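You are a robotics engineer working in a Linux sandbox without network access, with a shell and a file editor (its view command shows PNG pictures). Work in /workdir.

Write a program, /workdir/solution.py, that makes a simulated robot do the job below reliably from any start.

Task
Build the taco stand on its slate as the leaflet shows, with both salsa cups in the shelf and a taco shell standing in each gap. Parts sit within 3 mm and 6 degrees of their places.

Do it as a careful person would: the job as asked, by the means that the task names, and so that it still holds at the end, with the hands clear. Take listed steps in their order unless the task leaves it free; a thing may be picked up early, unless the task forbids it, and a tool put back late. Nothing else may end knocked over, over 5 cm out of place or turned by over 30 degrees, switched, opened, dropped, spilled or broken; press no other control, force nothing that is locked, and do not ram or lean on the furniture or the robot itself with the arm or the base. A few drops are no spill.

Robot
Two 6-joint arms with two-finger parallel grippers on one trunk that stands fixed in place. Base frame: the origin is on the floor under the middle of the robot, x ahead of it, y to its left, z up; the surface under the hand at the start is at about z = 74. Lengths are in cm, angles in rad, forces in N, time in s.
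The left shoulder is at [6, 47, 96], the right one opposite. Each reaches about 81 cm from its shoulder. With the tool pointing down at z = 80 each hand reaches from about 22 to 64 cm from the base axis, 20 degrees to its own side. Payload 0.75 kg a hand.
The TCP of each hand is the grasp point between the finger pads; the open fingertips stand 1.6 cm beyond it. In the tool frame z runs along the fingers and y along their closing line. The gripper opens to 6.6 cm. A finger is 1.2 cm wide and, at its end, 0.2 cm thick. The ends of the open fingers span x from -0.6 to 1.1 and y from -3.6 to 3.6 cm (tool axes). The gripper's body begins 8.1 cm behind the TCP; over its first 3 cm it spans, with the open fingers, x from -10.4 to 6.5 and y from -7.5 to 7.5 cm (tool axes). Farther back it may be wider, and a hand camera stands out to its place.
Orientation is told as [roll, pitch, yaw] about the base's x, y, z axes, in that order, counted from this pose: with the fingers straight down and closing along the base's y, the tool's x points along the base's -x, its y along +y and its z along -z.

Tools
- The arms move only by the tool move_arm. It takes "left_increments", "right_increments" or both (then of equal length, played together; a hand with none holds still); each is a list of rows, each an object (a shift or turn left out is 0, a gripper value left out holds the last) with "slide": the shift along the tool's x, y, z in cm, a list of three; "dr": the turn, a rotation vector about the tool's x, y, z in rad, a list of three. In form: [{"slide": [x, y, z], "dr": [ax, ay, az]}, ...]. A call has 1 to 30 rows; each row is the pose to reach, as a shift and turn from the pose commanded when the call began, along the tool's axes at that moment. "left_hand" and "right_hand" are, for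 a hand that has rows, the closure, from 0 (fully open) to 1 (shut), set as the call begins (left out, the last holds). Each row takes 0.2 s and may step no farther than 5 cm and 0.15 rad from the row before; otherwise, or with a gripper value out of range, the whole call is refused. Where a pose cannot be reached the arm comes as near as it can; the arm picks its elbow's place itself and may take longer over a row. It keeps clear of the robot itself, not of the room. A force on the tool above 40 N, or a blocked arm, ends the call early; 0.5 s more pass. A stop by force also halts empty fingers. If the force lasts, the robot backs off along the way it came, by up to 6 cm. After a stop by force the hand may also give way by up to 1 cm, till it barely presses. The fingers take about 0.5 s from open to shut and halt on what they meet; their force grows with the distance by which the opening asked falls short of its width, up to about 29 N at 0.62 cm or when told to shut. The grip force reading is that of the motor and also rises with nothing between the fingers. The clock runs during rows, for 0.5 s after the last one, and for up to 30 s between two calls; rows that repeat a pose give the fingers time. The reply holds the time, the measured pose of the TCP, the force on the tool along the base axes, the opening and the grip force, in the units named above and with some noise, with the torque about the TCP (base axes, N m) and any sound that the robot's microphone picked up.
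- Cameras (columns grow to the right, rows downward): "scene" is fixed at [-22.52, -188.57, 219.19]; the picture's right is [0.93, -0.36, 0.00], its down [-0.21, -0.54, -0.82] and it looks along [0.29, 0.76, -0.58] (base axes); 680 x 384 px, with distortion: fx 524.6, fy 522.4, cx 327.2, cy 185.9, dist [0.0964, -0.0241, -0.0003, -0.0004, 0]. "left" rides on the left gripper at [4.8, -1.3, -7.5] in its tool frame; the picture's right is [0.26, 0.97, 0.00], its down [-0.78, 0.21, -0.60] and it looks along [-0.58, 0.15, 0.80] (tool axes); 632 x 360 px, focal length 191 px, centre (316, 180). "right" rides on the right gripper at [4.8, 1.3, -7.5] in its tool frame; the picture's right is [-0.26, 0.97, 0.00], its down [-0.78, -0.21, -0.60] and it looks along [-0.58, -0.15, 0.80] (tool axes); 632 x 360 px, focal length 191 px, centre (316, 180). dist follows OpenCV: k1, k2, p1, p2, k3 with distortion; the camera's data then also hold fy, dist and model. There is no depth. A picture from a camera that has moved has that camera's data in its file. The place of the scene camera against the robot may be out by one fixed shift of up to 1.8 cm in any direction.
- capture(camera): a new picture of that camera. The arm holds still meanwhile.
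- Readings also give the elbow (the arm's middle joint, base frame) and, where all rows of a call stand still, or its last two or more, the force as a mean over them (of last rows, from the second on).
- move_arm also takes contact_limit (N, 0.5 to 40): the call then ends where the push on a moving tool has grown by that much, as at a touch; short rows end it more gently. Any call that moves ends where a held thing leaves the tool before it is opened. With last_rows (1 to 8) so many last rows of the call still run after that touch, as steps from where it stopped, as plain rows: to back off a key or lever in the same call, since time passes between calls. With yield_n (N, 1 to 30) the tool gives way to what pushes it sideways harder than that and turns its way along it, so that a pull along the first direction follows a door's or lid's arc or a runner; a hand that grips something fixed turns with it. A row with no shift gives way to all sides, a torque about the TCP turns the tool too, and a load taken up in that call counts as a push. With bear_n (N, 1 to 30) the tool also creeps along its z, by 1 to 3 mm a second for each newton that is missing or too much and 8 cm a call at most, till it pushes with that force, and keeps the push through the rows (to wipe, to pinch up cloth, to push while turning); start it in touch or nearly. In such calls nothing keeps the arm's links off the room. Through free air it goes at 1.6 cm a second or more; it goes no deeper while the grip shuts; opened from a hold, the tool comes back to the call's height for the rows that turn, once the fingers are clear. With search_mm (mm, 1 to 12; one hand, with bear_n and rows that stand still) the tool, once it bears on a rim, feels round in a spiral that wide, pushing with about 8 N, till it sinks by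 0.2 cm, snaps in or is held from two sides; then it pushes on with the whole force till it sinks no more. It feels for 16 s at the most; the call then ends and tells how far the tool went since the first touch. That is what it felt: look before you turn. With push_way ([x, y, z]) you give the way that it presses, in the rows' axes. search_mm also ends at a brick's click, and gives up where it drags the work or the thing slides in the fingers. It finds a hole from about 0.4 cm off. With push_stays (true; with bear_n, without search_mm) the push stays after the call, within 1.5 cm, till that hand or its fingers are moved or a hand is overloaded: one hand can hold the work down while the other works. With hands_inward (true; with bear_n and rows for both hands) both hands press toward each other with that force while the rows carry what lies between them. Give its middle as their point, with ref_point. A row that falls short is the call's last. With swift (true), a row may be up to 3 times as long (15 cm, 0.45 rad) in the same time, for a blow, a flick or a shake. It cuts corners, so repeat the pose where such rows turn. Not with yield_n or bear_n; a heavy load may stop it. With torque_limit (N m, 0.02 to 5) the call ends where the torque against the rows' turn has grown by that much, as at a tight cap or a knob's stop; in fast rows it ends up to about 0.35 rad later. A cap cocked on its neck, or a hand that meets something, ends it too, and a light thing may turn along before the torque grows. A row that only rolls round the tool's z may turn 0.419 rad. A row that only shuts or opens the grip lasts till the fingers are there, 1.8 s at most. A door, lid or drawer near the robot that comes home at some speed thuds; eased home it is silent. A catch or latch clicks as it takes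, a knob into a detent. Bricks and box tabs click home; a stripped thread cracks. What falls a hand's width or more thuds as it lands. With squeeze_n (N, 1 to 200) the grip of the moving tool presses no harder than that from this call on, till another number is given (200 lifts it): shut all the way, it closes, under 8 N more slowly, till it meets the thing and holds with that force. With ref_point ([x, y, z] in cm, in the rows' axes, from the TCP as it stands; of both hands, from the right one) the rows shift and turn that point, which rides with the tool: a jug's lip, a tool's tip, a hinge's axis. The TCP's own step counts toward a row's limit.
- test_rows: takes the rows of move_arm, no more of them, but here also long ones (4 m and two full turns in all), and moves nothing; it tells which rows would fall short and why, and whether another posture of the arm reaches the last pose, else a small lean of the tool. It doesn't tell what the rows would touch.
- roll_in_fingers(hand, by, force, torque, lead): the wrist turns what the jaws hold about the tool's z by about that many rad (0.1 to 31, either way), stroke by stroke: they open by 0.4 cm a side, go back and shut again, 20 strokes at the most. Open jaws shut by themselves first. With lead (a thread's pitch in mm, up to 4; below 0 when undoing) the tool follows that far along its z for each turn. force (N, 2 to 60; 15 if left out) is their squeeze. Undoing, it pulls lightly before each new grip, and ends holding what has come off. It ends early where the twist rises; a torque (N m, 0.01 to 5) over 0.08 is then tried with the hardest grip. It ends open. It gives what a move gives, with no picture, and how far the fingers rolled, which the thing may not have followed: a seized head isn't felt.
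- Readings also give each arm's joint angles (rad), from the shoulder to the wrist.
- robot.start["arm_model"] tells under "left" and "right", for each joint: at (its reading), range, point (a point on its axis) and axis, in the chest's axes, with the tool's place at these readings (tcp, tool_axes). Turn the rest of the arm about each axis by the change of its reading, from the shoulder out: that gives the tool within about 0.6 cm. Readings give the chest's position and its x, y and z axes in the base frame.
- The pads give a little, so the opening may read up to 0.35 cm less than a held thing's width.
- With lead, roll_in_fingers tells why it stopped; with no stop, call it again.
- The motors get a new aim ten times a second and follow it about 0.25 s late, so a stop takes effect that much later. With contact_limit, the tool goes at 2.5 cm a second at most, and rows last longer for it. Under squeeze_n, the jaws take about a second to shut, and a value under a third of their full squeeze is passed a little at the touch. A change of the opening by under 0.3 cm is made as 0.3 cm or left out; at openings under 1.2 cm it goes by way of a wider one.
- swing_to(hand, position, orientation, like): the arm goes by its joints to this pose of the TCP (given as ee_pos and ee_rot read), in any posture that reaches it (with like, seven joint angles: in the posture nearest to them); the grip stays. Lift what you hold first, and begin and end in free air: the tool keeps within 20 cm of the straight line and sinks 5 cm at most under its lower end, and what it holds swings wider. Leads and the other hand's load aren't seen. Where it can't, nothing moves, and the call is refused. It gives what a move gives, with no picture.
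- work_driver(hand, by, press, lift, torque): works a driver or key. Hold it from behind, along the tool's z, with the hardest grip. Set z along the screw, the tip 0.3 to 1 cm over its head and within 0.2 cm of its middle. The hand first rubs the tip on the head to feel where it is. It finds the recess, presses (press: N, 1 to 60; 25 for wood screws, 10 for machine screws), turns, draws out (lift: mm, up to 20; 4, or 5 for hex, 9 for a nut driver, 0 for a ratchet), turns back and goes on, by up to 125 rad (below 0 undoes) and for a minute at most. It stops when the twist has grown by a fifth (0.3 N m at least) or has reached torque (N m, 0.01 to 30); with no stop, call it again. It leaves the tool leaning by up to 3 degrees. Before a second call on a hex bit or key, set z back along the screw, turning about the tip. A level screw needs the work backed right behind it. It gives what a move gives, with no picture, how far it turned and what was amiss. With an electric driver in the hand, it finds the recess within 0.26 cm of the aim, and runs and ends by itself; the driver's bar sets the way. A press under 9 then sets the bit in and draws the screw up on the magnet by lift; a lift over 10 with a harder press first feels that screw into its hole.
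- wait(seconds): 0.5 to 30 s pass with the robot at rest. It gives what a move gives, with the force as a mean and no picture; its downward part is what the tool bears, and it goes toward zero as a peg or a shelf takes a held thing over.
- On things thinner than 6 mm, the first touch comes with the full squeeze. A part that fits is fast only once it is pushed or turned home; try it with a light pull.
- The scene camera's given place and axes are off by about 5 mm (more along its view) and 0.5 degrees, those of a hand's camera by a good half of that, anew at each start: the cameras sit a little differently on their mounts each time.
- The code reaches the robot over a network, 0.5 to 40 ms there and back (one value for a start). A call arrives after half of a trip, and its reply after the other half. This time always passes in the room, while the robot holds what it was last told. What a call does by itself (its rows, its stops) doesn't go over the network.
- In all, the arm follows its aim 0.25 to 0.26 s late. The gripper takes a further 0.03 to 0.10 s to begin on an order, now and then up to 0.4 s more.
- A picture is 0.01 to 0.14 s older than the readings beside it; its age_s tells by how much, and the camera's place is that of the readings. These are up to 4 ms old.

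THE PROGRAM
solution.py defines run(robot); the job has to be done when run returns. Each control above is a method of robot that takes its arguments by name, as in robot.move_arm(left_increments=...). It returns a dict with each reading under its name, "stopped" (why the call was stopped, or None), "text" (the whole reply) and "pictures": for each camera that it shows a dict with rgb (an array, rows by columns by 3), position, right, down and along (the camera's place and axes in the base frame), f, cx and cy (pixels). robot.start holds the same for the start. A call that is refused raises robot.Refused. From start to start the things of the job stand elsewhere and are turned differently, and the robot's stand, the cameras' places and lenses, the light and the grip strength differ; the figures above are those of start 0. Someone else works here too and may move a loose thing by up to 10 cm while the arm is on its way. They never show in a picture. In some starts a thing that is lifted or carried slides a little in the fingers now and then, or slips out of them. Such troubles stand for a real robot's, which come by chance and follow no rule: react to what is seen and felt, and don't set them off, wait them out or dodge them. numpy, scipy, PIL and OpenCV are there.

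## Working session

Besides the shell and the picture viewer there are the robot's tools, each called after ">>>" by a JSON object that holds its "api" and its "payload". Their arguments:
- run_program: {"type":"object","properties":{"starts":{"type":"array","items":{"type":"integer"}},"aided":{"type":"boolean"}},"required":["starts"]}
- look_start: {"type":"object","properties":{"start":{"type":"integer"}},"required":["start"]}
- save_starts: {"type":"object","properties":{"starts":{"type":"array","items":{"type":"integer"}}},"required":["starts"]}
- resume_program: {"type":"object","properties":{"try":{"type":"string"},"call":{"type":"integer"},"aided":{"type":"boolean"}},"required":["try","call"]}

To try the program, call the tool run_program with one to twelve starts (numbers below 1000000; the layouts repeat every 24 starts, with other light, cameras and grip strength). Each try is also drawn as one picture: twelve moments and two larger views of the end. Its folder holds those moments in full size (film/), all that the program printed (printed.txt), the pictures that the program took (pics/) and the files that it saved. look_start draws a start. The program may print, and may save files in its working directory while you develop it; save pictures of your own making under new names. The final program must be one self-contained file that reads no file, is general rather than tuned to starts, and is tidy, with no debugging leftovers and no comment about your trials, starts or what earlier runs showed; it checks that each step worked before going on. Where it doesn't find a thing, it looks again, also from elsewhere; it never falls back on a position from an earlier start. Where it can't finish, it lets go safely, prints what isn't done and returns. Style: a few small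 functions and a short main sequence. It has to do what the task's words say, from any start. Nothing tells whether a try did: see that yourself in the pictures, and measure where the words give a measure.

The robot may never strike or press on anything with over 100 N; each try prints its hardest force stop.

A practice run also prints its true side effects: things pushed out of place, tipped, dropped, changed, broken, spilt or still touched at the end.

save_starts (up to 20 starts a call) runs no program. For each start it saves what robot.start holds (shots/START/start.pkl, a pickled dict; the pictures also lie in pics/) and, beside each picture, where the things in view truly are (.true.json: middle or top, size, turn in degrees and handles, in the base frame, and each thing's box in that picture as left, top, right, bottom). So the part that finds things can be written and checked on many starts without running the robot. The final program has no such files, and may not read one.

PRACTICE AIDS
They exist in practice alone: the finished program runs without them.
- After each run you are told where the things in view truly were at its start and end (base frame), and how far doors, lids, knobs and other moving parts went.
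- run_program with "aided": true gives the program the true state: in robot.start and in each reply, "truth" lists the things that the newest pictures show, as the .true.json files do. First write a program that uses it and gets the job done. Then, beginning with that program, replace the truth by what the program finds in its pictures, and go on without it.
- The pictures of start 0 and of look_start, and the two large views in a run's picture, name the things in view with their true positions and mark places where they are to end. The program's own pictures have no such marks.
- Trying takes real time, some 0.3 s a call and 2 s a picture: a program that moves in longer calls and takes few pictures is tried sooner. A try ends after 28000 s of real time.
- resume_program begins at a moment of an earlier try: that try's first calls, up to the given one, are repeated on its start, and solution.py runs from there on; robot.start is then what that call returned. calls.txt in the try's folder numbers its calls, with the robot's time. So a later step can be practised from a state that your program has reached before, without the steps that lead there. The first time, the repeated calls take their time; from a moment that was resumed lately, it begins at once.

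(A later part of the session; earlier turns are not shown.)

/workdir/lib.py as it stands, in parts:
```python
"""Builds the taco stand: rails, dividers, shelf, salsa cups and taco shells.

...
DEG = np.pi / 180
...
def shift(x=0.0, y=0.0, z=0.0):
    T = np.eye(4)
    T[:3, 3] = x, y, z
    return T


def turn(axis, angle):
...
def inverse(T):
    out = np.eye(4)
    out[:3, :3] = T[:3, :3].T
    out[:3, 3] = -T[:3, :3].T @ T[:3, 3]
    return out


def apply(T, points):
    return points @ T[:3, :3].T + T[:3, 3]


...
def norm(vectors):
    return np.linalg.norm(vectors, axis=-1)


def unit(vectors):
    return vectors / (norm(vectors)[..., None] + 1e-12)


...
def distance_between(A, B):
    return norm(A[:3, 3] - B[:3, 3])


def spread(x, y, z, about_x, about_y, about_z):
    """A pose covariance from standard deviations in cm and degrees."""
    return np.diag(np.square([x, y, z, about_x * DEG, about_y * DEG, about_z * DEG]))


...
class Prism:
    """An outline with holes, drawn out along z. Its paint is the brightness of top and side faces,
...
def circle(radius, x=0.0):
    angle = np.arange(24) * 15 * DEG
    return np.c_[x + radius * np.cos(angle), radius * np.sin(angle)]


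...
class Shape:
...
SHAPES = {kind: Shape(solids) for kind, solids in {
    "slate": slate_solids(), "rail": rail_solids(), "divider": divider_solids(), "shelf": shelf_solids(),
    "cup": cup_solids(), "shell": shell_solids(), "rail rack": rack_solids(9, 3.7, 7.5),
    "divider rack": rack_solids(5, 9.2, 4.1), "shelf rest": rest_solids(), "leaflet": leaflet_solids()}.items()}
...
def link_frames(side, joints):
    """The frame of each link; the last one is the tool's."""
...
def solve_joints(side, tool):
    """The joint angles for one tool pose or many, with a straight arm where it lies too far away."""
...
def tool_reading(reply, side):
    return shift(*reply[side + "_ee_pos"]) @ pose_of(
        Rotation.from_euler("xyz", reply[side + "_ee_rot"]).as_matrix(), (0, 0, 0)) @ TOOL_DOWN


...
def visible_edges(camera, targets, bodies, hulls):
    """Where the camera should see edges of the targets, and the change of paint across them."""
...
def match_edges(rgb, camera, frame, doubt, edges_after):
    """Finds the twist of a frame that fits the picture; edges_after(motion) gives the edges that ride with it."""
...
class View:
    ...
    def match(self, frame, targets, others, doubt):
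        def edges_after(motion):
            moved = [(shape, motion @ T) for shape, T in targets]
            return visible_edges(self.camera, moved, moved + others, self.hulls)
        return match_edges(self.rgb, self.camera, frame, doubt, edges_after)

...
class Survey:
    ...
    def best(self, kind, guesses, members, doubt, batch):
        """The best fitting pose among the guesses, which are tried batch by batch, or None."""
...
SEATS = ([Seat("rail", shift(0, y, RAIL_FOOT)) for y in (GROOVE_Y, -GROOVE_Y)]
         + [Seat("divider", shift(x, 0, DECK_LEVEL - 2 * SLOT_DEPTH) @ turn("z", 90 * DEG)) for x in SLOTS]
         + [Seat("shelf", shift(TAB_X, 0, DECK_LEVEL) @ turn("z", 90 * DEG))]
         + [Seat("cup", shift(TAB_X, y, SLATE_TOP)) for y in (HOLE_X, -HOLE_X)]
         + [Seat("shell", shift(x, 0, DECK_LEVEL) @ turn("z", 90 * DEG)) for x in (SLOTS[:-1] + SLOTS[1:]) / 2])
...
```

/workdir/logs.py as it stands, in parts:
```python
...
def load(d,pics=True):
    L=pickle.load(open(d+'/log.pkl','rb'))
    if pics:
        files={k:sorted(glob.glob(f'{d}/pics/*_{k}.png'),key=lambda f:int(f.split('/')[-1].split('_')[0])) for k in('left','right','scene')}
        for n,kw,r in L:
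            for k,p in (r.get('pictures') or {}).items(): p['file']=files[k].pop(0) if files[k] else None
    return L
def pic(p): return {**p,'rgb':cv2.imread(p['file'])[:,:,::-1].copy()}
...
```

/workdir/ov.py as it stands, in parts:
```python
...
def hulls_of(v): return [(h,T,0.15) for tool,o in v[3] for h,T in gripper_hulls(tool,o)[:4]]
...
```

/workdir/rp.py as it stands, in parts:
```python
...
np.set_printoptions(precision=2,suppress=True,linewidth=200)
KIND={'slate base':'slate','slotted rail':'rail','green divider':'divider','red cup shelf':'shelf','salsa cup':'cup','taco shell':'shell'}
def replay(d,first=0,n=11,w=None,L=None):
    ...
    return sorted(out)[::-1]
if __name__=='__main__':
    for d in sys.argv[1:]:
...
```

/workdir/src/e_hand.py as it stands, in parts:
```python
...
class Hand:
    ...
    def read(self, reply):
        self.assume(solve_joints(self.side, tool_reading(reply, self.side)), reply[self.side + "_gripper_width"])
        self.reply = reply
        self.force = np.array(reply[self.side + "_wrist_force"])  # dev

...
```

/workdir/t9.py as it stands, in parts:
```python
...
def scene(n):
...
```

```bash
cd /workdir && cat > fin.py <<'EOF'
"""true final offsets in the slate frame (x along, y across), with the slate's yaw refined"""
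from lib import *
import pickle,sys,glob
np.set_printoptions(precision=2,suppress=True,linewidth=220,floatmode='fixed',sign=' ')
KIND={'slate base':'slate','slotted rail':'rail','green divider':'divider','red cup shelf':'shelf','salsa cup':'cup','taco shell':'shell'}
def final(d):
    L=pickle.load(open(d+'/log.pkl','rb')); seen=[]
    for n,kw,r in L[::-1]:
        for t in r.get('truth') or []:
            if t['name'] in KIND and not any(s['name']==t['name'] and norm(np.subtract(s['centre'],t['centre']))<1.5 for s in seen): seen.append(t)
    S=[t for t in seen if t['name']=='slate base'][0]; best=None
    for dy in np.linspace(-.5,.5,21):
        P=shift(*S['centre'][:2],74)@turn('z',(S['yaw']+dy)*DEG); P=P@turn('z',np.pi*(P[1,0]>0)); E=[]
        for seat in SEATS:
            mid=apply(seat.local,SHAPES[seat.kind].middle); E.append(min((apply(inverse(P),np.array(t['centre']))-mid for t in seen if KIND[t['name']]==seat.kind),key=norm))
        E=np.array(E); c=np.var(E[2:8,1])+(dy/10)**2*.3
        if best is None or c<best[0]: best=(c,E,P)
    return best[1:]
if __name__=='__main__':
    A=[]
    for d in sys.argv[1:]:
        E,P=final(d); E[norm(E)>1]=np.nan; A.append(E)
        print(d[-7:],'x',(E[:,0]*100).round().astype(int).clip(-99,99),'y',(E[:,1]*100).round().astype(int).clip(-99,99),'max %.2f'%np.nanmax(norm(E[:,:2])))
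    A=np.array(A)
    for k in(0,1,2): print('mean',np.nanmean(A[...,k],0)); print('std ',np.nanstd(A[...,k],0))
EOF
python fin.py runs/014_* 2>/dev/null
```

```text
start66 x [ 3  7 10 10 10 10 20 10 -4 14 10 20 20 10] y [  0   0  -4   0  -6  -1  -7  -3 -15  -1   3   7  -9  -4] max 0.22
start67 x [-12  -9   4   0  -4   2  -2 -13  -2  -2   7   5  14  -2] y [  1  -5  -3  -3  -2  -4  -4   0   4   1 -25 -15  -7 -14] max 0.26
start69 x [  7   3  12  15  17   9  12   6 -11  -1   5   7  -2  10] y [  2  -1   6   5  13  10   9   3  13  22 -10  -2  15  15] max 0.22
start70 x [ 10  11  19  13  16  12  16  12  19   5  12  26  18  14] y [ -6  -1  -7  -4   1  -6  -1  -8 -14  -2 -16 -10   3  -4] max 0.28
start71 x [ -9 -11   7  -2   1   2  -4 -13 -16 -24  -5  -1 -10   0] y [ -6   2  -1   1  -4   1  -6   2  13   8 -12  24  27  -8] max 0.29
start72 x [-13  -9   5  -2  -1  -8   5 -20 -11 -17  -7 -21 -13 -12] y [  3   2  -2  -6   3  -1   1  -1 -16   7 -11  14  -6   3] max 0.25
start73 x [  0   0  19  19  19  20  20   1 -14   6   8  19   9 -99] y [  0   0   0  -2  -3  -5  -7  -1 -12   0 -10  -3 -14 -99] max 0.21
start74 x [ 3 -1 17 16 15 14 11 10 23 10 11 10  9 15] y [ 4  6  2  5  8 10  4  3  8  5 -1  2  5 -4] max 0.24
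start75 x [ 1 11  9  6 15 12 11  7 -5  0 11 10  9 15] y [ 4  4  3  0  5  1  8 -8  1 -4 -9 -2  4 -1] max 0.16
start78 x [ 6  4  9 15  9 12 18  4 -6 19  7 11  2  7] y [ -2   4   3  -2   0   5   1  -1 -10 -13  -1   4 -25  11] max 0.25
start80 x [  3   5  13   8  15  10  17   5  19   4  10   5  18  17] y [  4   8  -2   4   1   7   4   0 -12  -6 -25 -19   0 -14] max 0.26
start85 x [-16 -17   4   0   5   0  -4 -18 -22  -7   9   3 -14 -16] y [ 10   5   2   2   4   4   4   3  17  11 -12  -2  16  -3] max 0.28
mean [-0.01 -0.01  0.11  0.08  0.10  0.08  0.10 -0.01 -0.03  0.01  0.06  0.08  0.05  0.05]
std  [ 0.08  0.09  0.05  0.07  0.07  0.07  0.09  0.11  0.14  0.12  0.06  0.11  0.12  0.11]
mean [ 0.01  0.02 -0.00  0.00  0.02  0.02  0.00 -0.01 -0.02  0.02 -0.11 -0.00  0.01 -0.02]
std  [ 0.04  0.04  0.04  0.03  0.05  0.05  0.05  0.04  0.12  0.09  0.08  0.11  0.14  0.09]
mean [ 0.00  0.00  0.00  0.00  0.00  0.00  0.00 -0.00 -0.00 -0.00  0.02  0.02  0.02  0.02]
std  [ 0.00  0.00  0.00  0.00  0.00  0.00  0.00  0.00  0.00  0.00  0.00  0.00  0.00  0.00]
```

```bash
cd /workdir && export OMP_NUM_THREADS=1 && cat > play.py <<'EOF'
from lib import *
import pickle,sys,glob
np.set_printoptions(precision=3,suppress=True,linewidth=220)
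NAMES=('salsa cup','taco shell','green divider','slotted rail','red cup shelf')
def load(d):
    L=pickle.load(open(d+'/log.pkl','rb')); out={}
    for side in('left','right'):
        Q=[];obs=[]
        for n,kw,r in L:
            if n!='capture':
                T=tool_reading(r,side); Q.append(solve_joints(side,T)); w=r[side+'_gripper_width']; shut=r[side+'_gripper_force']>8; F=norm(np.array(r[side+'_wrist_force']))
            elif shut:
                c=[t for t in r.get('truth') or [] if t['name'] in NAMES and t['foot_top_z'][0]>74.7 and norm(np.array(t['centre'])-T[:3,3])<5]
                if c:
                    t=min(c,key=lambda t:norm(np.array(t['centre'])-T[:3,3]))
                    if not obs or obs[-1][0]!=len(Q)-1: obs.append((len(Q)-1,np.array(t['centre']),t['name']))
        out[side]=(np.array(Q),obs)
    return out
D=[load(d) for d in sorted(glob.glob('runs/014_*'))]
def play(Q,b):
    P=Q.copy()
    for k in range(1,len(Q)): P[k]=np.clip(P[k-1],Q[k]-b,Q[k]+b)
    return P
def resid(b):
    R=[]
    for o in D:
        for side,(Q,obs) in o.items():
            P=play(Q,b)
            for (i,p,n),(j,q,m) in zip(obs,obs[1:]):
                if n==m and j-i<=5 and norm(p-q)<0.7 and n in NAMES[:2]:
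                    A,B=link_frames(side,P[i])[-1],link_frames(side,P[j])[-1]
                    R.append(np.r_[q-apply(B@inverse(A),p),apply(B@inverse(A),p)-p])
    return np.array(R)
R=resid(np.zeros(6)); print(len(R),'std',R[:,:3].std(0),'robust',1.48*np.median(abs(R[:,:3]),0),'move',R[:,3:].std(0),'slope',[np.polyfit(R[:,3+k],R[:,k],1)[0].round(2) for k in range(3)])
for j in range(6):
    print(j,[ '%.4f'%np.sqrt(np.mean(resid(np.eye(6)[j]*b*DEG)[:,:3].clip(-.25,.25)**2)) for b in (0,.03,.06,.1,.2,.3,.5)])
EOF
python play.py
```

```text
211 std [0.045 0.042 0.051] robust [0.045 0.043 0.049] move [0.104 0.098 0.252] slope [np.float64(-0.01), np.float64(-0.0), np.float64(-0.01)]
0 ['0.0459', '0.0481', '0.0542', '0.0630', '0.0776', '0.0822', '0.0824']
1 ['0.0459', '0.0504', '0.0596', '0.0699', '0.0797', '0.0805', '0.0812']
2 ['0.0459', '0.0491', '0.0562', '0.0669', '0.0897', '0.0984', '0.1081']
3 ['0.0459', '0.0467', '0.0483', '0.0508', '0.0575', '0.0639', '0.0748']
4 ['0.0459', '0.0465', '0.0482', '0.0513', '0.0604', '0.0689', '0.0783']
5 ['0.0459', '0.0459', '0.0459', '0.0460', '0.0462', '0.0463', '0.0465']
```

```bash
cd /workdir && cat > rel.py <<'EOF'
import re,sys,glob,numpy as np
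np.set_printoptions(precision=2,suppress=True,linewidth=220,floatmode='fixed',sign=' ')
def vs(l): return [np.array(x.split(),float) for x in re.findall(r'\[([^\]\[s]*)\]',l)]
rows={'cup':[],'shell':[]}
for d in sys.argv[1:]:
    for l in open(d+'/notes.txt'):
        if 'PLAN' in l: plan=re.findall(r'(left|right) [\d.]+ tilt (\d+)',l)[-1]
        if ' off [' in l and 'TRUE' in l: v=vs(l); est,true=v[0],v[2]; now,rot=est,v[1]
        if ' centre ' in l: v=vs(l); now,rot=v[1],v[2]
        m=re.search('SET (cup|shell)',l)
        if m and 'TRUE' in l:
            v=vs(l); jump=v[2]-(true+now-est); rows[m[1]].append(np.r_[now,jump,v[0]-now,v[3]])
            if np.linalg.norm(jump[:2])>.13: print(d[-7:],l[:10],m[1],plan,'before',now,rot,'true jump',jump[:2],'est jump',(v[0]-now)[:2])
for k,r in rows.items(): r=np.array(r); print(k,len(r),'[before | true jump | est jump | vision err]\n mean',r.mean(0),'\n std ',r.std(0))
EOF
python rel.py runs/014_*
```

```text
start66 [520 914s] shell ('right', '42') before [ 0.08  0.05  0.17] [ 0.50 -2.51 -0.88] true jump [ 0.13 -0.05] est jump [ 0.01 -0.06]
start66 [681 1172s shell ('right', '16') before [-0.02 -0.01  0.07] [ 0.03 -0.43  0.27] true jump [ 0.01  0.13] est jump [ 0.03  0.00]
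start67 [419 734s] cup ('right', '42') before [ 0.00  0.01  0.16] [-0.26  0.14  0.60] true jump [-0.12 -0.19] est jump [-0.02 -0.08]
start67 [461 800s] cup ('right', '14') before [-0.05  0.04  0.20] [ 0.49 -0.30  0.31] true jump [ 0.24 -0.08] est jump [ 0.16  0.08]
start69 [469 766s] cup ('right', '0') before [-0.02 -0.02  0.14] [-0.23 -0.50  0.29] true jump [-0.02 -0.18] est jump [ 0.04 -0.11]
start69 [613 1016s shell ('left', '30') before [ 0.02 -0.04  0.13] [-0.88 -0.20 -1.85] true jump [-0.04 -0.13] est jump [ 0.00 -0.06]
start69 [655 1072s shell ('right', '30') before [-0.04  0.00  0.13] [ 0.05  0.79 -0.05] true jump [-0.18 -0.05] est jump [-0.09 -0.01]
start69 [694 1137s shell ('right', '16') before [ 0.02  0.05  0.11] [-0.24  0.44 -0.00] true jump [-0.25  0.00] est jump [-0.11 -0.08]
start70 [424 734s] cup ('right', '30') before [ 0.00  0.01  0.16] [ 0.18 -1.12  0.47] true jump [ 0.13  0.09] est jump [ 0.11  0.09]
start70 [467 802s] cup ('right', '14') before [-0.14  0.01  0.15] [ 1.29  0.17  0.48] true jump [ 0.15  0.10] est jump [ 0.16  0.10]
start70 [530 893s] shell ('left', '30') before [ 0.05 -0.08  0.15] [ 0.86 -0.96 -2.77] true jump [ 0.18  0.06] est jump [ 0.01 -0.10]
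start70 [766 1236s shell ('right', '30') before [ 0.09  0.01  0.14] [ 0.26 -0.94 -0.23] true jump [ 0.04 -0.19] est jump [-0.07 -0.08]
start71 [469 808s] cup ('right', '0') before [-0.01  0.01  0.18] [ 0.05 -1.46 -1.05] true jump [-0.02 -0.28] est jump [ 0.01 -0.17]
start71 [547 936s] cup ('right', '14') before [-0.09 -0.03  0.15] [ 0.14  1.13  0.03] true jump [-0.17 -0.11] est jump [ 0.03  0.02]
start71 [652 1103s shell ('right', '16') before [ 0.06  0.05  0.15] [ 0.44  0.47 -1.20] true jump [-0.16 -0.08] est jump [-0.15 -0.26]
start71 [689 1157s shell ('right', '16') before [-0.01 -0.03  0.17] [ 1.06  0.73 -1.39] true jump [-0.11 -0.12] est jump [-0.18 -0.28]
start71 [730 1216s shell ('right', '16') before [-0.01  0.06  0.19] [ 0.03  1.11 -0.46] true jump [-0.18 -0.04] est jump [-0.12 -0.16]
start72 [370 616s] cup ('right', '0') before [-0.03  0.01  0.11] [-1.49  0.56 -0.20] true jump [ 0.26 -0.01] est jump [ 0.09  0.06]
start72 [470 775s] shell ('left', '30') before [ 0.03 -0.08  0.16] [ 0.10  0.01  0.38] true jump [ 0.15  0.01] est jump [ 0.13  0.06]
start72 [590 965s] shell ('right', '16') before [ 0.02  0.07  0.19] [ 0.34 -1.57  0.04] true jump [-0.03  0.24] est jump [ 0.04  0.23]
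start72 [663 1077s shell ('right', '7') before [-0.01  0.03  0.16] [-0.26  0.03 -0.27] true jump [-0.11 -0.11] est jump [ 0.06 -0.17]
start73 [443 752s] cup ('right', '14') before [-0.08 -0.01  0.18] [ 0.55 -0.66  0.29] true jump [ 0.12  0.11] est jump [ 0.05  0.18]
start74 [471 817s] cup ('right', '29') before [ 0.00 -0.04  0.15] [-0.89 -0.51  0.13] true jump [ 0.08  0.13] est jump [-0.05  0.08]
start74 [510 878s] cup ('right', '0') before [-0.01 -0.03  0.13] [ 0.21  0.26  0.43] true jump [ 0.14 -0.03] est jump [ 0.08 -0.01]
start74 [674 1129s shell ('right', '16') before [ 0.01  0.02  0.16] [ 0.25  0.89 -0.16] true jump [-0.01  0.17] est jump [ 0.04  0.02]
start75 [415 724s] cup ('right', '14') before [ 0.03  0.01  0.15] [ 0.19  0.61 -0.01] true jump [-0.12 -0.11] est jump [-0.14 -0.14]
start75 [500 854s] shell ('right', '30') before [ 0.06 -0.04  0.13] [-0.65 -1.36 -0.45] true jump [ 0.04 -0.16] est jump [-0.03  0.08]
start75 [623 1041s shell ('right', '16') before [ 0.03  0.01  0.11] [ 0.19 -0.21  0.01] true jump [-0.07  0.17] est jump [-0.03  0.13]
start75 [824 1354s shell ('right', '42') before [ 0.12  0.07  0.05] [-0.05  1.09  0.05] true jump [ 0.01  0.15] est jump [ 0.05  0.07]
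start75 [862 1409s shell ('right', '42') before [-0.06  0.01  0.13] [-1.25  1.24 -0.77] true jump [-0.08  0.16] est jump [ 0.00  0.01]
start78 [397 706s] cup ('right', '14') before [ 0.00 -0.03  0.17] [ 0.26 -0.31  0.15] true jump [-0.04 -0.18] est jump [-0.01 -0.04]
start78 [441 770s] cup ('right', '14') before [-0.05  0.03  0.19] [-0.43  1.11 -0.07] true jump [ 0.20 -0.04] est jump [ 0.14 -0.02]
start78 [494 866s] shell ('left', '30') before [ 0.02  0.02  0.17] [-0.61 -0.92  0.09] true jump [ 0.02 -0.15] est jump [-0.05 -0.03]
start78 [553 964s] shell ('left', '30') before [ 0.06  0.07  0.22] [ 0.25 -1.48  0.21] true jump [ 0.06 -0.13] est jump [-0.03 -0.05]
start78 [595 1024s shell ('right', '52') before [ 0.02  0.02  0.15] [ 0.69 -0.90 -0.13] true jump [-0.26  0.02] est jump [-0.24 -0.03]
start78 [685 1177s shell ('left', '62') before [-0.08 -0.02  0.24] [ 0.23  0.41 -0.37] true jump [ 0.05  0.14] est jump [ 0.01  0.04]
start80 [354 600s] cup ('right', '14') before [-0.03  0.01  0.11] [-0.12  0.15  0.24] true jump [-0.10 -0.10] est jump [ 0.00 -0.12]
start85 [496 836s] cup ('right', '14') before [ 0.07  0.05  0.17] [ 0.00 -0.30 -0.88] true jump [-0.03  0.13] est jump [-0.01  0.09]
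start85 [687 1150s shell ('right', '30') before [-0.12  0.05  0.19] [-0.05  1.50 -0.42] true jump [-0.02 -0.14] est jump [-0.01 -0.14]
cup 25 [before | true jump | est jump | vision err]
 mean [-0.02 -0.00  0.16  0.03 -0.02 -0.07  0.03  0.03  0.01 -0.04 -0.01  0.18] 
 std  [ 0.05  0.02  0.03  0.11  0.11  0.19  0.09  0.11  0.04  0.08  0.09  0.05]
shell 56 [before | true jump | est jump | vision err]
 mean [ 0.00  0.01  0.14 -0.02  0.01 -0.06 -0.01 -0.00 -0.06 -0.01 -0.01  0.05] 
 std  [ 0.05  0.04  0.05  0.09  0.10  0.05  0.08  0.10  0.06  0.07  0.09  0.04]
```

```bash
cd /workdir && export OMP_NUM_THREADS=1 && cat > rel2.py <<'EOF'
from lib import *
import pickle,sys,re
np.set_printoptions(precision=2,suppress=True,linewidth=220,floatmode='fixed',sign=' ')
NAMES={'cup':'salsa cup','shell':'taco shell'}; rows=[]
for d in sys.argv[1:]:
    L=pickle.load(open(d+'/log.pkl','rb'))
    for l in open(d+'/notes.txt'):
        m=re.match(r'\[(\d+) .*SET (cup|shell)',l)
        if not m: continue
        k=int(m[1]); g=max(i for i in range(k) if any(x.endswith('_hand') for x in L[i][1])); side=[x for x in L[g][1] if x.endswith('_hand')][0][:-5]
        c=max(i for i in range(g) if L[i][0]=='capture'); p=max(i for i in range(c) if L[i][0]!='capture'); b=max(i for i in range(g) if L[i][0]!='capture')
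        T0,T1,T2,T3=(tool_reading(L[i][2],side) for i in(p,b,g,g+1))
        near=lambda i:min((np.array(t['centre']) for j in(i-1,i) for t in L[j][2].get('truth') or [] if t['name']==NAMES[m[2]] and L[j][0]=='capture'),key=lambda x:norm(x-T1[:3,3]))
        before=apply(T1@inverse(T0),near(c)); after=near(k); jump=after-before
        ty=unit(T1[:3,1]*[1,1,0]); tx=np.cross(ty,[0,0,1]); tx=tx*np.sign(tx@T1[:3,2]+1e-9)
        rows.append([m[2]=='cup',side=='left',jump@tx,jump@ty,jump[2],*(T2[:3,3]-T1[:3,3])@np.c_[tx,ty,[0,0,1]],(T3[:3,3]-T2[:3,3])@ty,np.degrees(np.arccos(-T1[2,2])),L[g][2][side+'_gripper_width']])
R=np.array(rows,float); print('cup left | jump along, across, z | tool move at release (3) | back-off across | tilt width')
for c in(1,0):
    r=R[R[:,0]==c]; print(r[:14]); print('mean',r.mean(0)); print('std ',r.std(0))
EOF
python rel2.py runs/014_*
```

```text
cup left | jump along, across, z | tool move at release (3) | back-off across | tilt width
[[ 1.00  0.00  0.00  0.06 -0.08  0.00  0.00  0.01 -0.27 12.90  5.04]
 [ 1.00  0.00 -0.06  0.00  0.01  0.01  0.04  0.00  0.05  0.80  5.08]
 [ 1.00  0.00 -0.09  0.07 -0.14 -0.01 -0.01 -0.01 -0.03 41.21  5.08]
 [ 1.00  0.00 -0.11 -0.05  0.03 -0.01 -0.03 -0.01 -0.08 14.61  5.00]
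 [ 1.00  0.00 -0.21  0.06  0.07 -0.02  0.00 -0.09 -0.16 13.30  5.08]
 [ 1.00  0.00 -0.03  0.12 -0.09  0.08 -0.04  0.00 -0.13  5.67  5.08]
 [ 1.00  0.00  0.01 -0.01 -0.07  0.04 -0.03  0.02  0.06  3.21  5.08]
 [ 1.00  0.00 -0.03 -0.01 -0.08  0.00  0.00 -0.02 -0.08 30.69  5.09]
 [ 1.00  0.00 -0.08  0.06  0.02 -0.03 -0.09  0.00 -0.03 16.80  5.09]
 [ 1.00  0.00 -0.06  0.08 -0.14 -0.03  0.10  0.00 -0.15  2.81  5.08]
 [ 1.00  0.00 -0.03 -0.06 -0.04 -0.07  0.03 -0.01  0.09 14.02  5.08]
 [ 1.00  0.00  0.02 -0.12  0.02 -0.03 -0.05  0.00 -0.12  2.38  5.08]
 [ 1.00  0.00 -0.07  0.02 -0.01 -0.01 -0.00  0.00 -0.23 14.12  5.08]
 [ 1.00  0.00  0.06 -0.07  0.02  0.02  0.05  0.03  0.07 40.88  5.08]]
mean [ 1.00  0.00 -0.02  0.00 -0.06 -0.01 -0.00 -0.01 -0.05 14.98  5.08]
std  [  0.00   0.00   0.06   0.05   0.18   0.03   0.04   0.03   0.10  11.58   0.02]
[[ 0.00  0.00  0.18 -0.09 -0.06  0.03  0.03  0.14  0.48 44.25  1.22]
 [ 0.00  0.00  0.10 -0.04 -0.02  0.00  0.00  0.00  0.44 30.12  1.22]
 [ 0.00  0.00  0.03  0.05 -0.06  0.01 -0.04  0.11  0.48 15.06  1.24]
 [ 0.00  0.00  0.04  0.00 -0.00 -0.02 -0.02  0.00  0.35 15.18  1.22]
 [ 0.00  0.00  0.05 -0.05  0.04 -0.06  0.03 -0.19  0.72 42.91  1.24]
 [ 0.00  0.00  0.05 -0.10  0.03  0.01  0.00  0.01  0.59 30.59  1.24]
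 [ 0.00  0.00  0.23 -0.03 -0.08  0.12 -0.05  0.06  0.38 32.17  1.24]
 [ 0.00  0.00 -0.00  0.01  0.02  0.04  0.05  0.05 -0.44 16.54  1.24]
 [ 0.00  1.00  0.07  0.05 -0.07 -0.03  0.02 -0.01  0.26 30.28  1.24]
 [ 0.00  1.00  0.09  0.07 -0.03  0.04  0.02  0.03 -0.33 30.40  1.24]
 [ 0.00  0.00  0.10  0.03  0.04  0.00  0.00  0.01  0.51 34.00  1.24]
 [ 0.00  0.00  0.13  0.07  0.05 -0.01  0.00  0.01  0.31 19.14  1.24]
 [ 0.00  1.00  0.18  0.10 -0.02  0.04  0.05  0.03  0.39 31.27  1.22]
 [ 0.00  1.00  0.09  0.04 -0.01  0.02  0.03  0.02  0.40 16.18  1.22]]
mean [ 0.00  0.30  0.06 -0.00 -0.04  0.00  0.00  0.00  0.26 28.55  1.24]
std  [  0.00   0.46   0.06   0.06   0.06   0.05   0.03   0.06   0.37  12.16   0.01]
```

```bash
cd /workdir && grep -v look runs/014_start67/notes.txt | awk -F'[][ ]' '$2>=444 && $2<=461' | cut -c1-170; python - <<'EOF'
from lib import *
import pickle
np.set_printoptions(precision=2,suppress=True,linewidth=220,floatmode='fixed',sign=' ')
L=pickle.load(open('runs/014_start67/log.pkl','rb'))
for k in range(448,462):
    n,kw,r=L[k]
    if n=='capture': print(k,kw,[(t['centre'],t['yaw'],t['tilt']) for t in r['truth'] if t['name'] in('salsa cup','slate base')])
    else: print(k,{a:(len(b) if isinstance(b,list) else b) for a,b in kw.items()},r['right_ee_pos'],np.array(r['right_ee_rot'])/DEG,r['right_gripper_width'],solve_joints('right',tool_reading(r,'right'))/DEG)
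EOF
```

```text
[444 784s] press [-0.04 -0.01 0.22] w 0.00 [-0.01 -0.01 0.27] [-0.14 -0.39 0.12] F [0.7 0.8 1.6]
[447 785s] off [0.16 -0.05 0.22] [-0.04 -0.8 0.37] TRUE [0.11 -0.01 -0.01] err [0.02 -0.04 0.23] tilt 1
[448 786s] centre [-0.16 0.05 -0.1 ] -> [-0.03 0.01 0.2 ] [0.02 -0.58 0.37]
[449 788s] centre [0.03 -0.01 -0.08] -> [-0.08 0.01 0.2 ] [0.11 -0.49 0.33]
[450 789s] centre [0.08 -0.01 -0.08] -> [-0.09 0.03 0.2 ] [0.16 -0.47 0.32]
[451 790s] centre [0.09 -0.03 -0.08] -> [-0.08 0.03 0.2 ] [0.16 -0.47 0.32]
[453 790s] off [0.05 0.01 0.22] [0.18 -0.75 0.33] TRUE [-0.03 0.04 -0.01] err [0.04 -0.03 0.23] tilt 1
[454 792s] centre [-0.05 -0.01 -0.1 ] -> [-0.05 0.04 0.21] [0.3 -0.48 0.15]
[455 793s] centre [0.05 -0.04 -0.09] -> [-0.07 0.05 0.21] [0.41 -0.45 0.23]
[456 795s] centre [0.07 -0.05 -0.09] -> [-0.07 0.05 0.21] [0.41 -0.45 0.23]
[457 796s] centre [0.07 -0.05 -0.09] -> [-0.05 0.04 0.2 ] [0.49 -0.3 0.31]
[461 800s] SET cup [0.11 0.12 0.24] [1.44 -0.75 0.64] TRUE [0.11 -0.01 -0.01] err [-0.03 0.07 0.25] tilt 0
448 {'right_increments': 4} [53.56, -16.42, 81.14] [ -0.40  14.21 -95.40] 4.08 [  28.54   47.22   65.33   13.80   60.47  117.79]
449 {'right_increments': 4} [53.57, -16.38, 81.14] [ -0.29  14.27 -95.40] 4.08 [  28.58   47.19   65.40   13.80   60.29  117.82]
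450 {'right_increments': 4} [53.58, -16.38, 81.14] [ -0.23  14.27 -95.40] 4.08 [  28.58   47.18   65.43   13.77   60.22  117.84]
451 {'right_increments': 4} [53.58, -16.39, 81.14] [ -0.23  14.27 -95.40] 4.08 [  28.57   47.17   65.45   13.77   60.22  117.83]
452 {'camera': 'left'} [([56.0, -4.2, 74.8], 105.0, 0), ([63.7, -13.3, 78.1], -8.0, 0), ([53.7, -16.0, 78.1], -32.0, 1)]
453 {'camera': 'right'} [([56.0, -4.2, 74.8], 105.0, 0), ([63.7, -13.3, 78.1], -8.0, 0), ([53.7, -16.0, 78.1], -32.0, 1)]
454 {'right_increments': 4} [53.55, -16.39, 81.12] [  0.00  14.50 -95.51] 4.08 [  28.57   46.89   66.06   13.91   59.56  117.80]
455 {'right_increments': 4} [53.55, -16.38, 81.12] [  0.11  14.50 -95.40] 4.08 [  28.60   46.85   66.14   13.87   59.44  117.73]
456 {'right_increments': 4} [53.55, -16.38, 81.12] [  0.11  14.50 -95.40] 4.08 [  28.60   46.85   66.14   13.87   59.44  117.73]
457 {'right_increments': 4} [53.52, -16.4, 81.11] [  0.23  14.61 -95.28] 4.08 [  28.58   46.70   66.48   13.97   59.13  117.50]
458 {'right_increments': 1, 'squeeze_n': 200, 'right_hand': 0.23484848484848475} [53.49, -16.41, 81.1] [  0.11  14.50 -95.28] 5.0 [  28.60   46.75   66.38   13.91   59.32  117.56]
459 {'right_increments': 11} [53.36, -16.95, 84.86] [  0.00  14.21 -95.28] 5.0 [  28.22   43.04   65.71   13.18   63.90  118.44]
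460 {'camera': 'left'} [([56.0, -4.2, 74.8], 105.0, 0), ([63.7, -13.3, 78.1], -7.0, 0), ([53.6, -16.1, 78.1], -32.0, 0)]
461 {'camera': 'right'} [([56.0, -4.2, 74.8], 105.0, 0), ([63.7, -13.3, 78.1], -7.0, 0), ([53.6, -16.1, 78.1], -32.0, 0)]
```

```bash
cd /workdir && cat ov.py dims.py logs.py mont.py; grep -h -o '"name": "salsa cup"[^}]*' shots/0/pics/*scene.true.json | head -3; python - <<'EOF'
import json,glob
for t in json.load(open(glob.glob('shots/0/pics/*scene.true.json')[0])):
    if 'cup' in t['name'] or 'shell' in t['name']: print(t)
EOF
```

```text
"""overlay: python ov.py run call [kinds] -> tmp/ov.png"""
import sys,pickle,cv2,numpy as np
from lib import *
import logs
def getview(d,call):
    V=pickle.load(open(f'runs/{d}/views.pkl','rb')); L=logs.load(f'runs/{d}')
    v=min(V,key=lambda v:abs(v[0]-call)); n,kw,r=L[v[0]]
    side=kw['camera']; return v,side,logs.pic(r['pictures'][side])['rgb']
def refit(rgb,cam,things,hulls,it=1):
    things=[[k,T,q] for k,T,q in things]
    for t in things*it:
        others=[(SHAPES[k],T) for k,T,q in things if T is not t[1]]
        def ea(m):
            moved=[(SHAPES[t[0]],m@t[1])]; return visible_edges(cam,moved,moved+others,hulls)
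        f=match_edges(rgb.astype(np.float32),cam,t[1],spread(.1,.1,.1,.7,.7,.7),ea)
        if f: t[1]=t[1]@from_twist(f.twist); t[2]=f.quality
    return things
def hulls_of(v): return [(h,T,0.15) for tool,o in v[3] for h,T in gripper_hulls(tool,o)[:4]]
def draw(rgb,cam,things,hulls,kinds,W=1100,H=700,pad=12):
    bodies=[(SHAPES[k],T) for k,T,q in things]; pts=[]
    for (k,T,q),b in zip(things,bodies):
        if k in kinds: pts.append(visible_edges(cam,[b],bodies,hulls).pixels)
    P=np.concatenate(pts); lo=(P.min(0)-pad).clip(0).astype(int); hi=np.minimum(P.max(0)+pad,PICTURE).astype(int)
    s=min(W/(hi-lo)[0],H/(hi-lo)[1]); crop=rgb[lo[1]:hi[1],lo[0]:hi[0]].astype(np.float32); crop=(255*(crop/np.percentile(crop,99.5)).clip(0,1)**0.7).astype(np.uint8)
    im=cv2.resize(crop[:,:,::-1],None,fx=s,fy=s,interpolation=cv2.INTER_CUBIC)
    for p in P: cv2.circle(im,tuple(((p-lo+.5)*s).astype(int)),1,(255,255,0),-1)
    return cv2.rotate(im,cv2.ROTATE_180)
def sheet(ims,name='tmp/ov.png',cols=2):
    h=max(i.shape[0] for i in ims); w=max(i.shape[1] for i in ims)
    ims=[cv2.copyMakeBorder(i,0,h-i.shape[0],0,w-i.shape[1],cv2.BORDER_CONSTANT) for i in ims]
    while len(ims)%cols: ims.append(ims[0]*0)
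    cv2.imwrite(name,np.vstack([np.hstack(ims[k:k+cols]) for k in range(0,len(ims),cols)]))
if __name__=='__main__':
    ims=[]
    for a in sys.argv[2:]:
        d,call=a.split(':'); v,side,rgb=getview(d,int(call)); hs=hulls_of(v); th=refit(rgb,v[1],v[2],hs,2)
        print(a,side,[(k,q and round(q,2)) for k,T,q in th if k in sys.argv[1].split(',')])
        ims.append(draw(rgb,v[1],th,hs,sys.argv[1].split(','),*((1300,450) if 'rail' in sys.argv[1] else (650,450))))
    sheet(ims,cols=1 if 'rail' in sys.argv[1] else 2)
import sys,glob,pickle,numpy as np,lib,logs
from lib import *
from ov import hulls_of,refit
src=open('src/b_models.py').read(); src=src[:src.index('class Shape')]
rng=np.random.default_rng(1)
def samples(kind,n):
    out=[]
    for d in sorted(glob.glob('runs/012_*')):
        V=pickle.load(open(d+'/views.pkl','rb')); L=logs.load(d); c=[]
        for v in V:
            for j,(k,T,q) in enumerate(v[2]):
                if k==kind and q and q>0.4:
                    dist=norm(apply(T,SHAPES[k].middle)-v[1][:3,3])
                    if dist<(30 if kind=='slate' else 21): c.append((v,j))
        for i in rng.permutation(len(c))[:n]:
            v,j=c[i]; nn,kw,r=L[v[0]]; out.append((v,j,logs.pic(r['pictures'][kw['camera']])['rgb'].astype(np.float32)))
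    return out
def score(kind,S,old,new):
    assert old in src,old
    g=dict(vars(lib)); exec(src.replace(old,new),g); shape=Shape(g[kind+'_solids']()); tot=[]
    for v,j,rgb in S:
        T=v[2][j][1]; others=[(SHAPES[k],P) for i,(k,P,q) in enumerate(v[2]) if i!=j]; hs=hulls_of(v)
        def ea(m):
            moved=[(shape,m@T)]; return visible_edges(v[1],moved,moved+others,hs)
        f=match_edges(rgb,v[1],T,spread(.08,.08,.08,.5,.5,.5),ea); tot.append(f.quality if f else 0)
    return np.mean(tot)
P={'rail':[('notch(x, %s,',.36,.05),('-SLOT_DEPTH, %s)',.2,.08),('TAB_TOP = 3.4, %s',10.8,.1),('TAB_TOP = %s',3.4,.07),('10.8, %s',4.2,.07),('SLOT_DEPTH = %s',1.3,.15),('= %s + 4.6',-12.9,.08),('+ %s * np.arange(5)',4.6,.03)],
'divider':[('notch(x, %s, 0',.46,.05),('SLOT_DEPTH, %s)',.22,.1),('arch(5.6, %s',1.2,.2),('5.6, 1.2, %s',6.8,.1),('SLOT_DEPTH = %s',1.3,.1),('power=%s',2.0,.06)],
'shelf':[('rectangle(%s, 1.27',.45,.05),('0.45, %s',1.27,.06),('circle(%s, s',2.1,.05),('HOLE_X = %s',5.35,.06),('rectangle(%s, 2.8)',8,.08),('8, %s)',2.8,.06),('holes, 0, %s',.8,.08)],
'cup':[('((%s, 1.65',1.7,.04),('circle(%s)], 0.1',1.49,.06),('0.1, %s, (-1.1',.3,.15),('ring(%s, 1.84',2.09,.05),('2.09, %s',1.84,.06),('1.65, %s, (',1.5,.05)],
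'shell':[('SHELL_LEAN = %s',.93,.07),('0.93, %s',6.15,.1),('6.15, %s',.13,.02),('arch(6.38, %s',1.3,.25),('LEAN), %s',1.76,.1),('wall], %s',-.18,.05)],
'slate':[('rectangle(%s, 8.5',16,.08),('16, %s)',8.5,.06),('rectangle(%s, 0.45',14.1,.1),('14.1, %s',.45,.04),('GROOVE_Y = %s',1.6,.08),('0.8, %s\nRAIL',2.2,.04)]}
for kind in sys.argv[1:]:
    S=samples(kind,4); base=score(kind,S,'WOOD','WOOD'); print(kind,len(S),'%.3f'%base)
    for pat,val,d in P[kind]:
        a,b=(score(kind,S,pat%val,pat%round(val+s*d,3)) for s in(-1,1)); cur=a+b-2*base
        print('  %-28r %6.2f  %+.4f %+.4f -> %s'%(pat,val,a-base,b-base,'%.2f'%(val+d*np.clip((a-b)/2/cur,-2,2)) if cur<0 else 'flat'),flush=True)
import pickle,cv2,numpy as np,glob,re
def load(d,pics=True):
    L=pickle.load(open(d+'/log.pkl','rb'))
    if pics:
        files={k:sorted(glob.glob(f'{d}/pics/*_{k}.png'),key=lambda f:int(f.split('/')[-1].split('_')[0])) for k in('left','right','scene')}
        for n,kw,r in L:
            for k,p in (r.get('pictures') or {}).items(): p['file']=files[k].pop(0) if files[k] else None
    return L
def pic(p): return {**p,'rgb':cv2.imread(p['file'])[:,:,::-1].copy()}
def up(p): return cv2.rotate(cv2.imread(p['file']),cv2.ROTATE_180)
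import sys, cv2, numpy as np
def mont(files, out, cols=3, scale=1.0):
    ims=[cv2.imread(f) if isinstance(f,str) else f for f in files]
    ims=[cv2.resize(i,None,fx=scale,fy=scale,interpolation=cv2.INTER_CUBIC if scale>1 else cv2.INTER_AREA) for i in ims]
    h=max(i.shape[0] for i in ims); w=max(i.shape[1] for i in ims)
    rows=(len(ims)+cols-1)//cols
    M=np.zeros((rows*h,cols*w,3),np.uint8)
    for k,i in enumerate(ims):
        M[(k//cols)*h:(k//cols)*h+i.shape[0],(k%cols)*w:(k%cols)*w+i.shape[1]]=i
    cv2.imwrite(out,M)
if __name__=='__main__':
    mont(sys.argv[4:],sys.argv[1],int(sys.argv[2]),float(sys.argv[3]))
"name": "salsa cup", "centre": [26.9, -34.2, 76.5], "size": [4.2, 4.2, 5.0], "yaw": -31.0, "tilt": 0, "foot_top_z": [74.0, 79.0], "box": [298, 231, 308, 247]
"name": "salsa cup", "centre": [34.7, -34.8, 76.5], "size": [4.2, 4.2, 5.0], "yaw": -85.0, "tilt": 0, "foot_top_z": [74.0, 79.0], "box": [316, 228, 326, 243]Traceback (most recent call last):
  File "<stdin>", line 3, in <module>
TypeError: string indices must be integers, not 'str'
```

```bash
cd /workdir && export OMP_NUM_THREADS=1 && python ov.py cup 014_start67:452 014_start67:453 014_start67:460 014_start67:461 014_start74:401 014_start80:354
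```

```text
014_start67:452 left [('cup', np.float64(0.42)), ('cup', np.float64(0.52))]
014_start67:453 right [('cup', np.float64(0.53)), ('cup', np.float64(0.5))]
014_start67:460 left [('cup', np.float64(0.4)), ('cup', np.float64(0.55))]
014_start67:461 right [('cup', np.float64(0.6)), ('cup', np.float64(0.53))]
014_start74:401 right [('cup', None), ('cup', np.float64(0.45))]
014_start80:354 right [('cup', np.float64(0.53))]
```

View /workdir/tmp/ov.png

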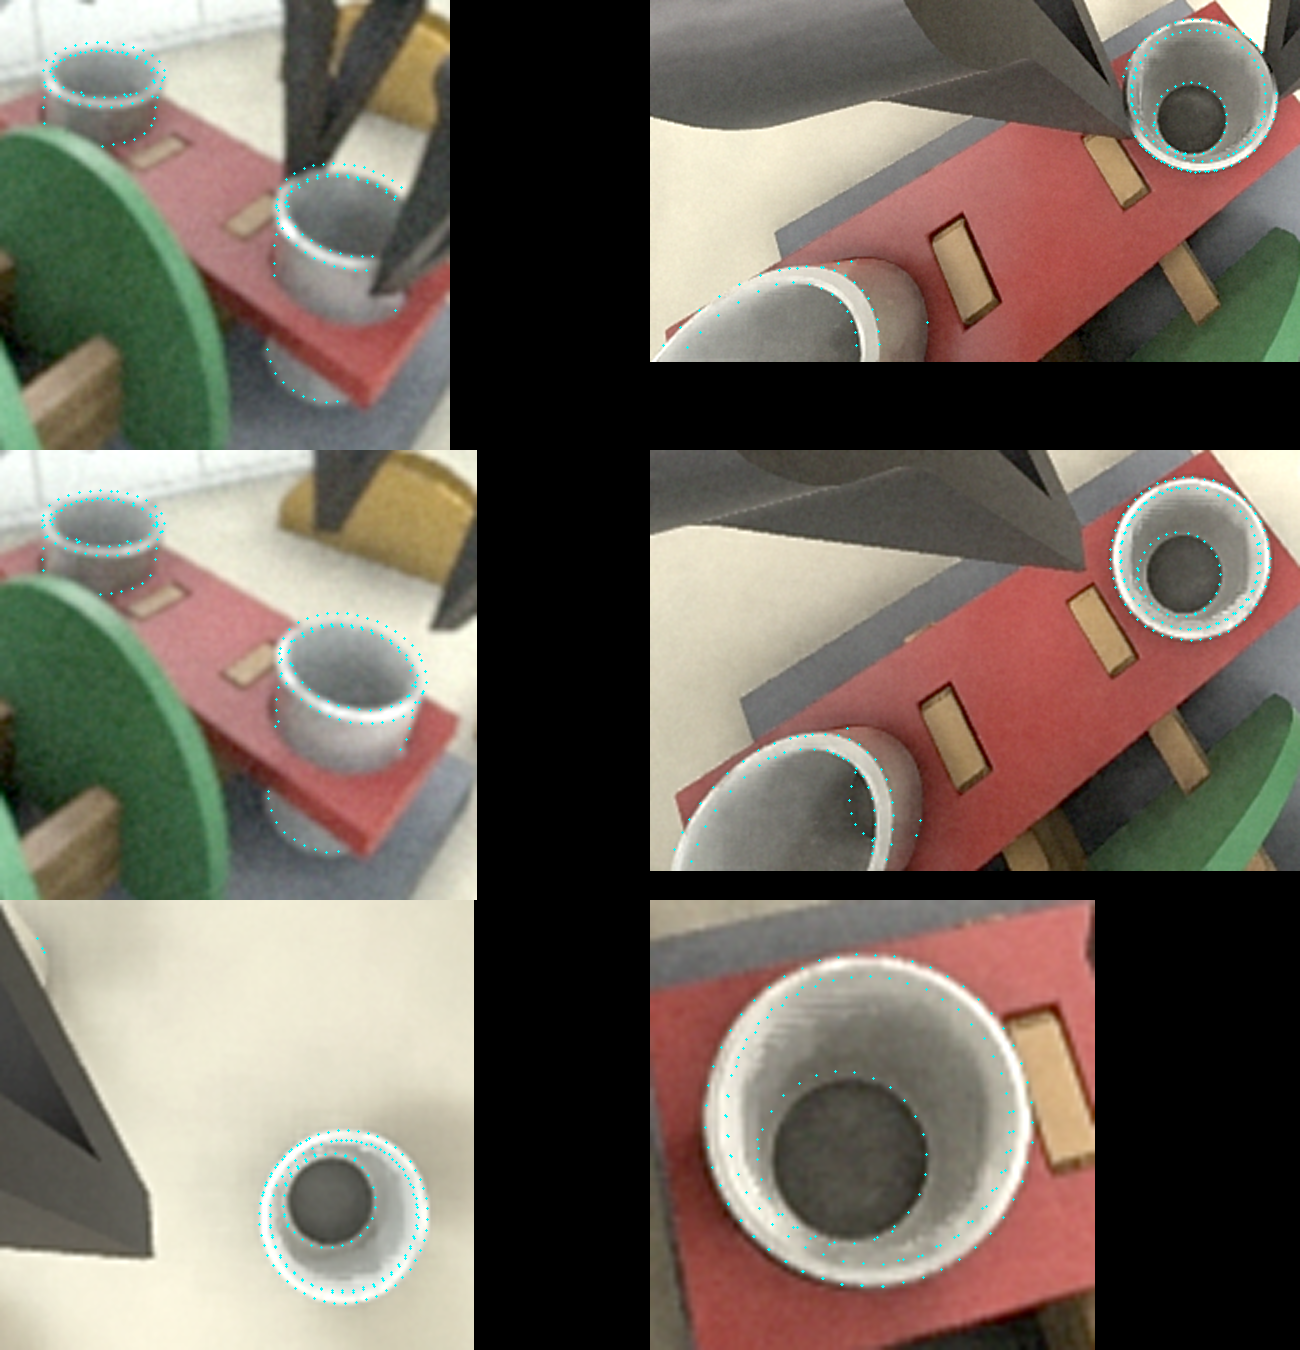

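```bash
cd /workdir && export OMP_NUM_THREADS=1 && cat > cupfit.py <<'EOF'
import sys,glob,pickle,re,numpy as np,logs
from lib import *
from ov import hulls_of
np.set_printoptions(precision=3,suppress=True,linewidth=200)
def cup(r0=1.6,r1=2.1,t=.22,rb=1.36,zb=.25,rim=.15,N=5,wall=-.25,inner=-.4,dark=-1.1,top=.1):
    def ring(outer,inner,low,high,paint): return Prism([circle(outer),circle(inner)[::-1]],low,high,paint)
    zs=np.linspace(0,5-rim,N+1); S=[]
    for a,b in zip(zs,zs[1:]):
        r=r0+(r1-r0)*(a+b)/10
        S+=[ring(r,r-.06,a,b,(wall,wall,-.03,.04)),ring(r-.06,r-t if a else rb,a,b,(inner,inner,-.06,.12))]
    return Shape(S+[ring(r1,r1-t,5-rim,5,(top,top-.1,-.04,.08)),Prism([circle(rb)],0,.1,(wall,wall,-.03,.04)),Prism([circle(rb-.01)],.1,zb,(dark,dark,-.04,.08))])
S=[]
for d in sorted(glob.glob('runs/014_*')):
    V={v[0]:v for v in pickle.load(open(d+'/views.pkl','rb'))}; L=logs.load(d)
    for l in open(d+'/notes.txt'):
        m=re.match(r'\[(\d+) .*SET cup',l)
        for k in (int(m[1])-1,int(m[1])) if m else []:
            if k not in V: continue
            v=V[k]; slate=[T for kk,T,q in v[2] if kk=='slate'][0]; tool=min((T for T,o in v[3]),key=lambda T:T[2,3]+99*(T[1,3]>5))
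            j=min((j for j,x in enumerate(v[2]) if x[0]=='cup'),key=lambda j:distance_between(v[2][j][1],tool))
            p=apply(inverse(slate)@v[2][j][1],np.array([0,0,3.])); n,kw,r=L[k]
            S.append((v,j,slate@shift(p[0],p[1],1.6),logs.pic(r['pictures'][kw['camera']])['rgb'].astype(np.float32),kw['camera']))
def score(shape,free=False):
    out=[]
    for v,j,T,rgb,side in S:
        others=[(SHAPES[k],P) for i,(k,P,q) in enumerate(v[2]) if i!=j]; hs=hulls_of(v)
        def ea(m):
            moved=[(shape,m@T)]; return visible_edges(v[1],moved,moved+others,hs)
        f=match_edges(rgb,v[1],T,spread(.1,.1,.2 if free else .02,.2,.2,.1),ea); out.append([side=='left',f.quality,f.twist[2]] if f else [side=='left',0,0])
    out=np.array(out); return np.r_[out[out[:,0]==1,1:].mean(0),out[out[:,0]==0,1:].mean(0)]
if __name__=='__main__':
    P=eval(sys.argv[1]); print(len(S),'old',score(SHAPES['cup']),score(SHAPES['cup'],True)); b=score(cup(**P)); print('new',b,score(cup(**P),True))
    for k,d in eval(sys.argv[2]).items():
        r=[score(cup(**{**P,k:P[k]+s*d}))-b for s in(-1,1)]; print(k,P[k],'left %+.3f %+.3f  right %+.3f %+.3f'%(r[0][0],r[1][0],r[0][2],r[1][2]),flush=True)
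EOF
P='dict(r0=1.6,r1=2.1,t=.22,rb=1.36,zb=.25,rim=.15,wall=-.25,inner=-.4,dark=-1.1,top=.1)'
(python cupfit.py "$P" 'dict(r0=.08,r1=.05,t=.05,rb=.05,zb=.14)' > tmp/p0.txt & python cupfit.py "$P" 'dict(rim=.1,wall=.2,inner=.2,dark=.3,top=.15)' >tmp/p1.txt; wait); cat tmp/p0.txt; tail -5 tmp/p1.txt
```

```text
50 old [0.542 0.021 0.489 0.008] [0.553 0.163 0.535 0.132]
new [0.55  0.019 0.519 0.016] [0.568 0.132 0.584 0.256]
r0 1.6 left -0.014 +0.006  right +0.006 -0.019
r1 2.1 left -0.055 +0.013  right -0.109 +0.066
t 0.22 left -0.006 -0.015  right +0.003 -0.014
rb 1.36 left -0.005 +0.002  right -0.025 +0.006
zb 0.25 left -0.004 -0.002  right -0.005 +0.003
rim 0.15 left -0.015 -0.025  right -0.005 +0.010
wall -0.25 left +0.002 -0.000  right -0.001 +0.005
inner -0.4 left -0.016 +0.004  right -0.036 +0.029
dark -1.1 left +0.000 +0.000  right +0.009 -0.013
top 0.1 left -0.016 -0.005  right +0.007 -0.012
```

```bash
cd /workdir && export OMP_NUM_THREADS=1 && python - <<'EOF'
s=open('cupfit.py').read()
s=s.replace("top=.1):","top=.1,ro=2.1,ri=1.88,zt=5):").replace("ring(r1,r1-t,5-rim,5,","ring(ro,ri,zt-rim,zt,").replace("np.linspace(0,5-rim,N+1)","np.linspace(0,zt-rim,N+1)")
open('cupfit.py','w').write(s)
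EOF
P='dict(r0=1.6,r1=2.12,t=.2,rb=1.38,zb=.25,rim=.2,wall=-.2,inner=-.25,dark=-1.3,top=.1,ro=2.18,ri=1.92,zt=5)'
(python cupfit.py "$P" 'dict(r0=.08,r1=.05,t=.05,rb=.05,ro=.04,ri=.05)' > tmp/p0.txt & python cupfit.py "$P" 'dict(rim=.1,zt=.08,wall=.2,inner=.2,dark=.3,top=.15)' >tmp/p1.txt; wait); cat tmp/p0.txt; tail -6 tmp/p1.txt
```

```text
50 old [0.542 0.021 0.489 0.008] [0.553 0.163 0.535 0.132]
new [ 0.559  0.021  0.597 -0.001] [ 0.572  0.146  0.603 -0.029]
r0 1.6 left -0.008 +0.009  right -0.005 -0.002
r1 2.12 left -0.037 +0.006  right -0.001 -0.030
t 0.2 left -0.002 +0.001  right -0.034 +0.011
rb 1.38 left +0.013 +0.009  right -0.032 -0.010
ro 2.18 left -0.003 +0.006  right +0.012 -0.059
ri 1.92 left +0.009 -0.012  right -0.047 +0.001
rim 0.2 left +0.003 -0.017  right +0.005 +0.005
zt 5 left -0.016 +0.011  right +0.016 -0.023
wall -0.2 left -0.006 +0.014  right +0.000 +0.000
inner -0.25 left -0.006 +0.013  right -0.027 +0.019
dark -1.3 left +0.000 +0.000  right -0.005 -0.006
top 0.1 left -0.013 -0.002  right +0.006 -0.008
```

```bash
cd /workdir && export OMP_NUM_THREADS=1 && P='dict(r0=1.64,r1=2.1,t=.2,rb=1.39,zb=.25,rim=.22,wall=-.05,inner=-.1,dark=-1.3,top=.1,ro=2.15,ri=1.92,zt=5.12)'
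(python cupfit.py "$P" 'dict(r0=.08,r1=.05,t=.05,rb=.05,ro=.04,ri=.05)' > tmp/p0.txt & python cupfit.py "$P" 'dict(rim=.1,zt=.08,wall=.2,inner=.2,dark=.3,top=.15)' >tmp/p1.txt; wait); cat tmp/p0.txt; tail -6 tmp/p1.txt
```

```text
50 old [0.542 0.021 0.489 0.008] [0.553 0.163 0.535 0.132]
new [ 0.575  0.002  0.61  -0.006] [ 0.576  0.017  0.625 -0.101]
r0 1.64 left -0.007 -0.005  right -0.003 +0.003
r1 2.1 left -0.034 +0.007  right +0.010 -0.022
t 0.2 left -0.008 +0.009  right -0.016 +0.022
rb 1.39 left -0.001 -0.006  right -0.028 -0.016
ro 2.15 left -0.011 +0.001  right -0.007 -0.041
ri 1.92 left +0.006 -0.010  right -0.010 +0.004
rim 0.22 left -0.004 -0.004  right +0.002 +0.005
zt 5.12 left -0.009 -0.006  right +0.018 -0.028
wall -0.05 left -0.010 -0.013  right +0.001 -0.005
inner -0.1 left -0.005 +0.015  right -0.016 -0.000
dark -1.3 left +0.000 +0.000  right -0.005 +0.002
top 0.1 left -0.009 -0.008  right +0.002 -0.008
```

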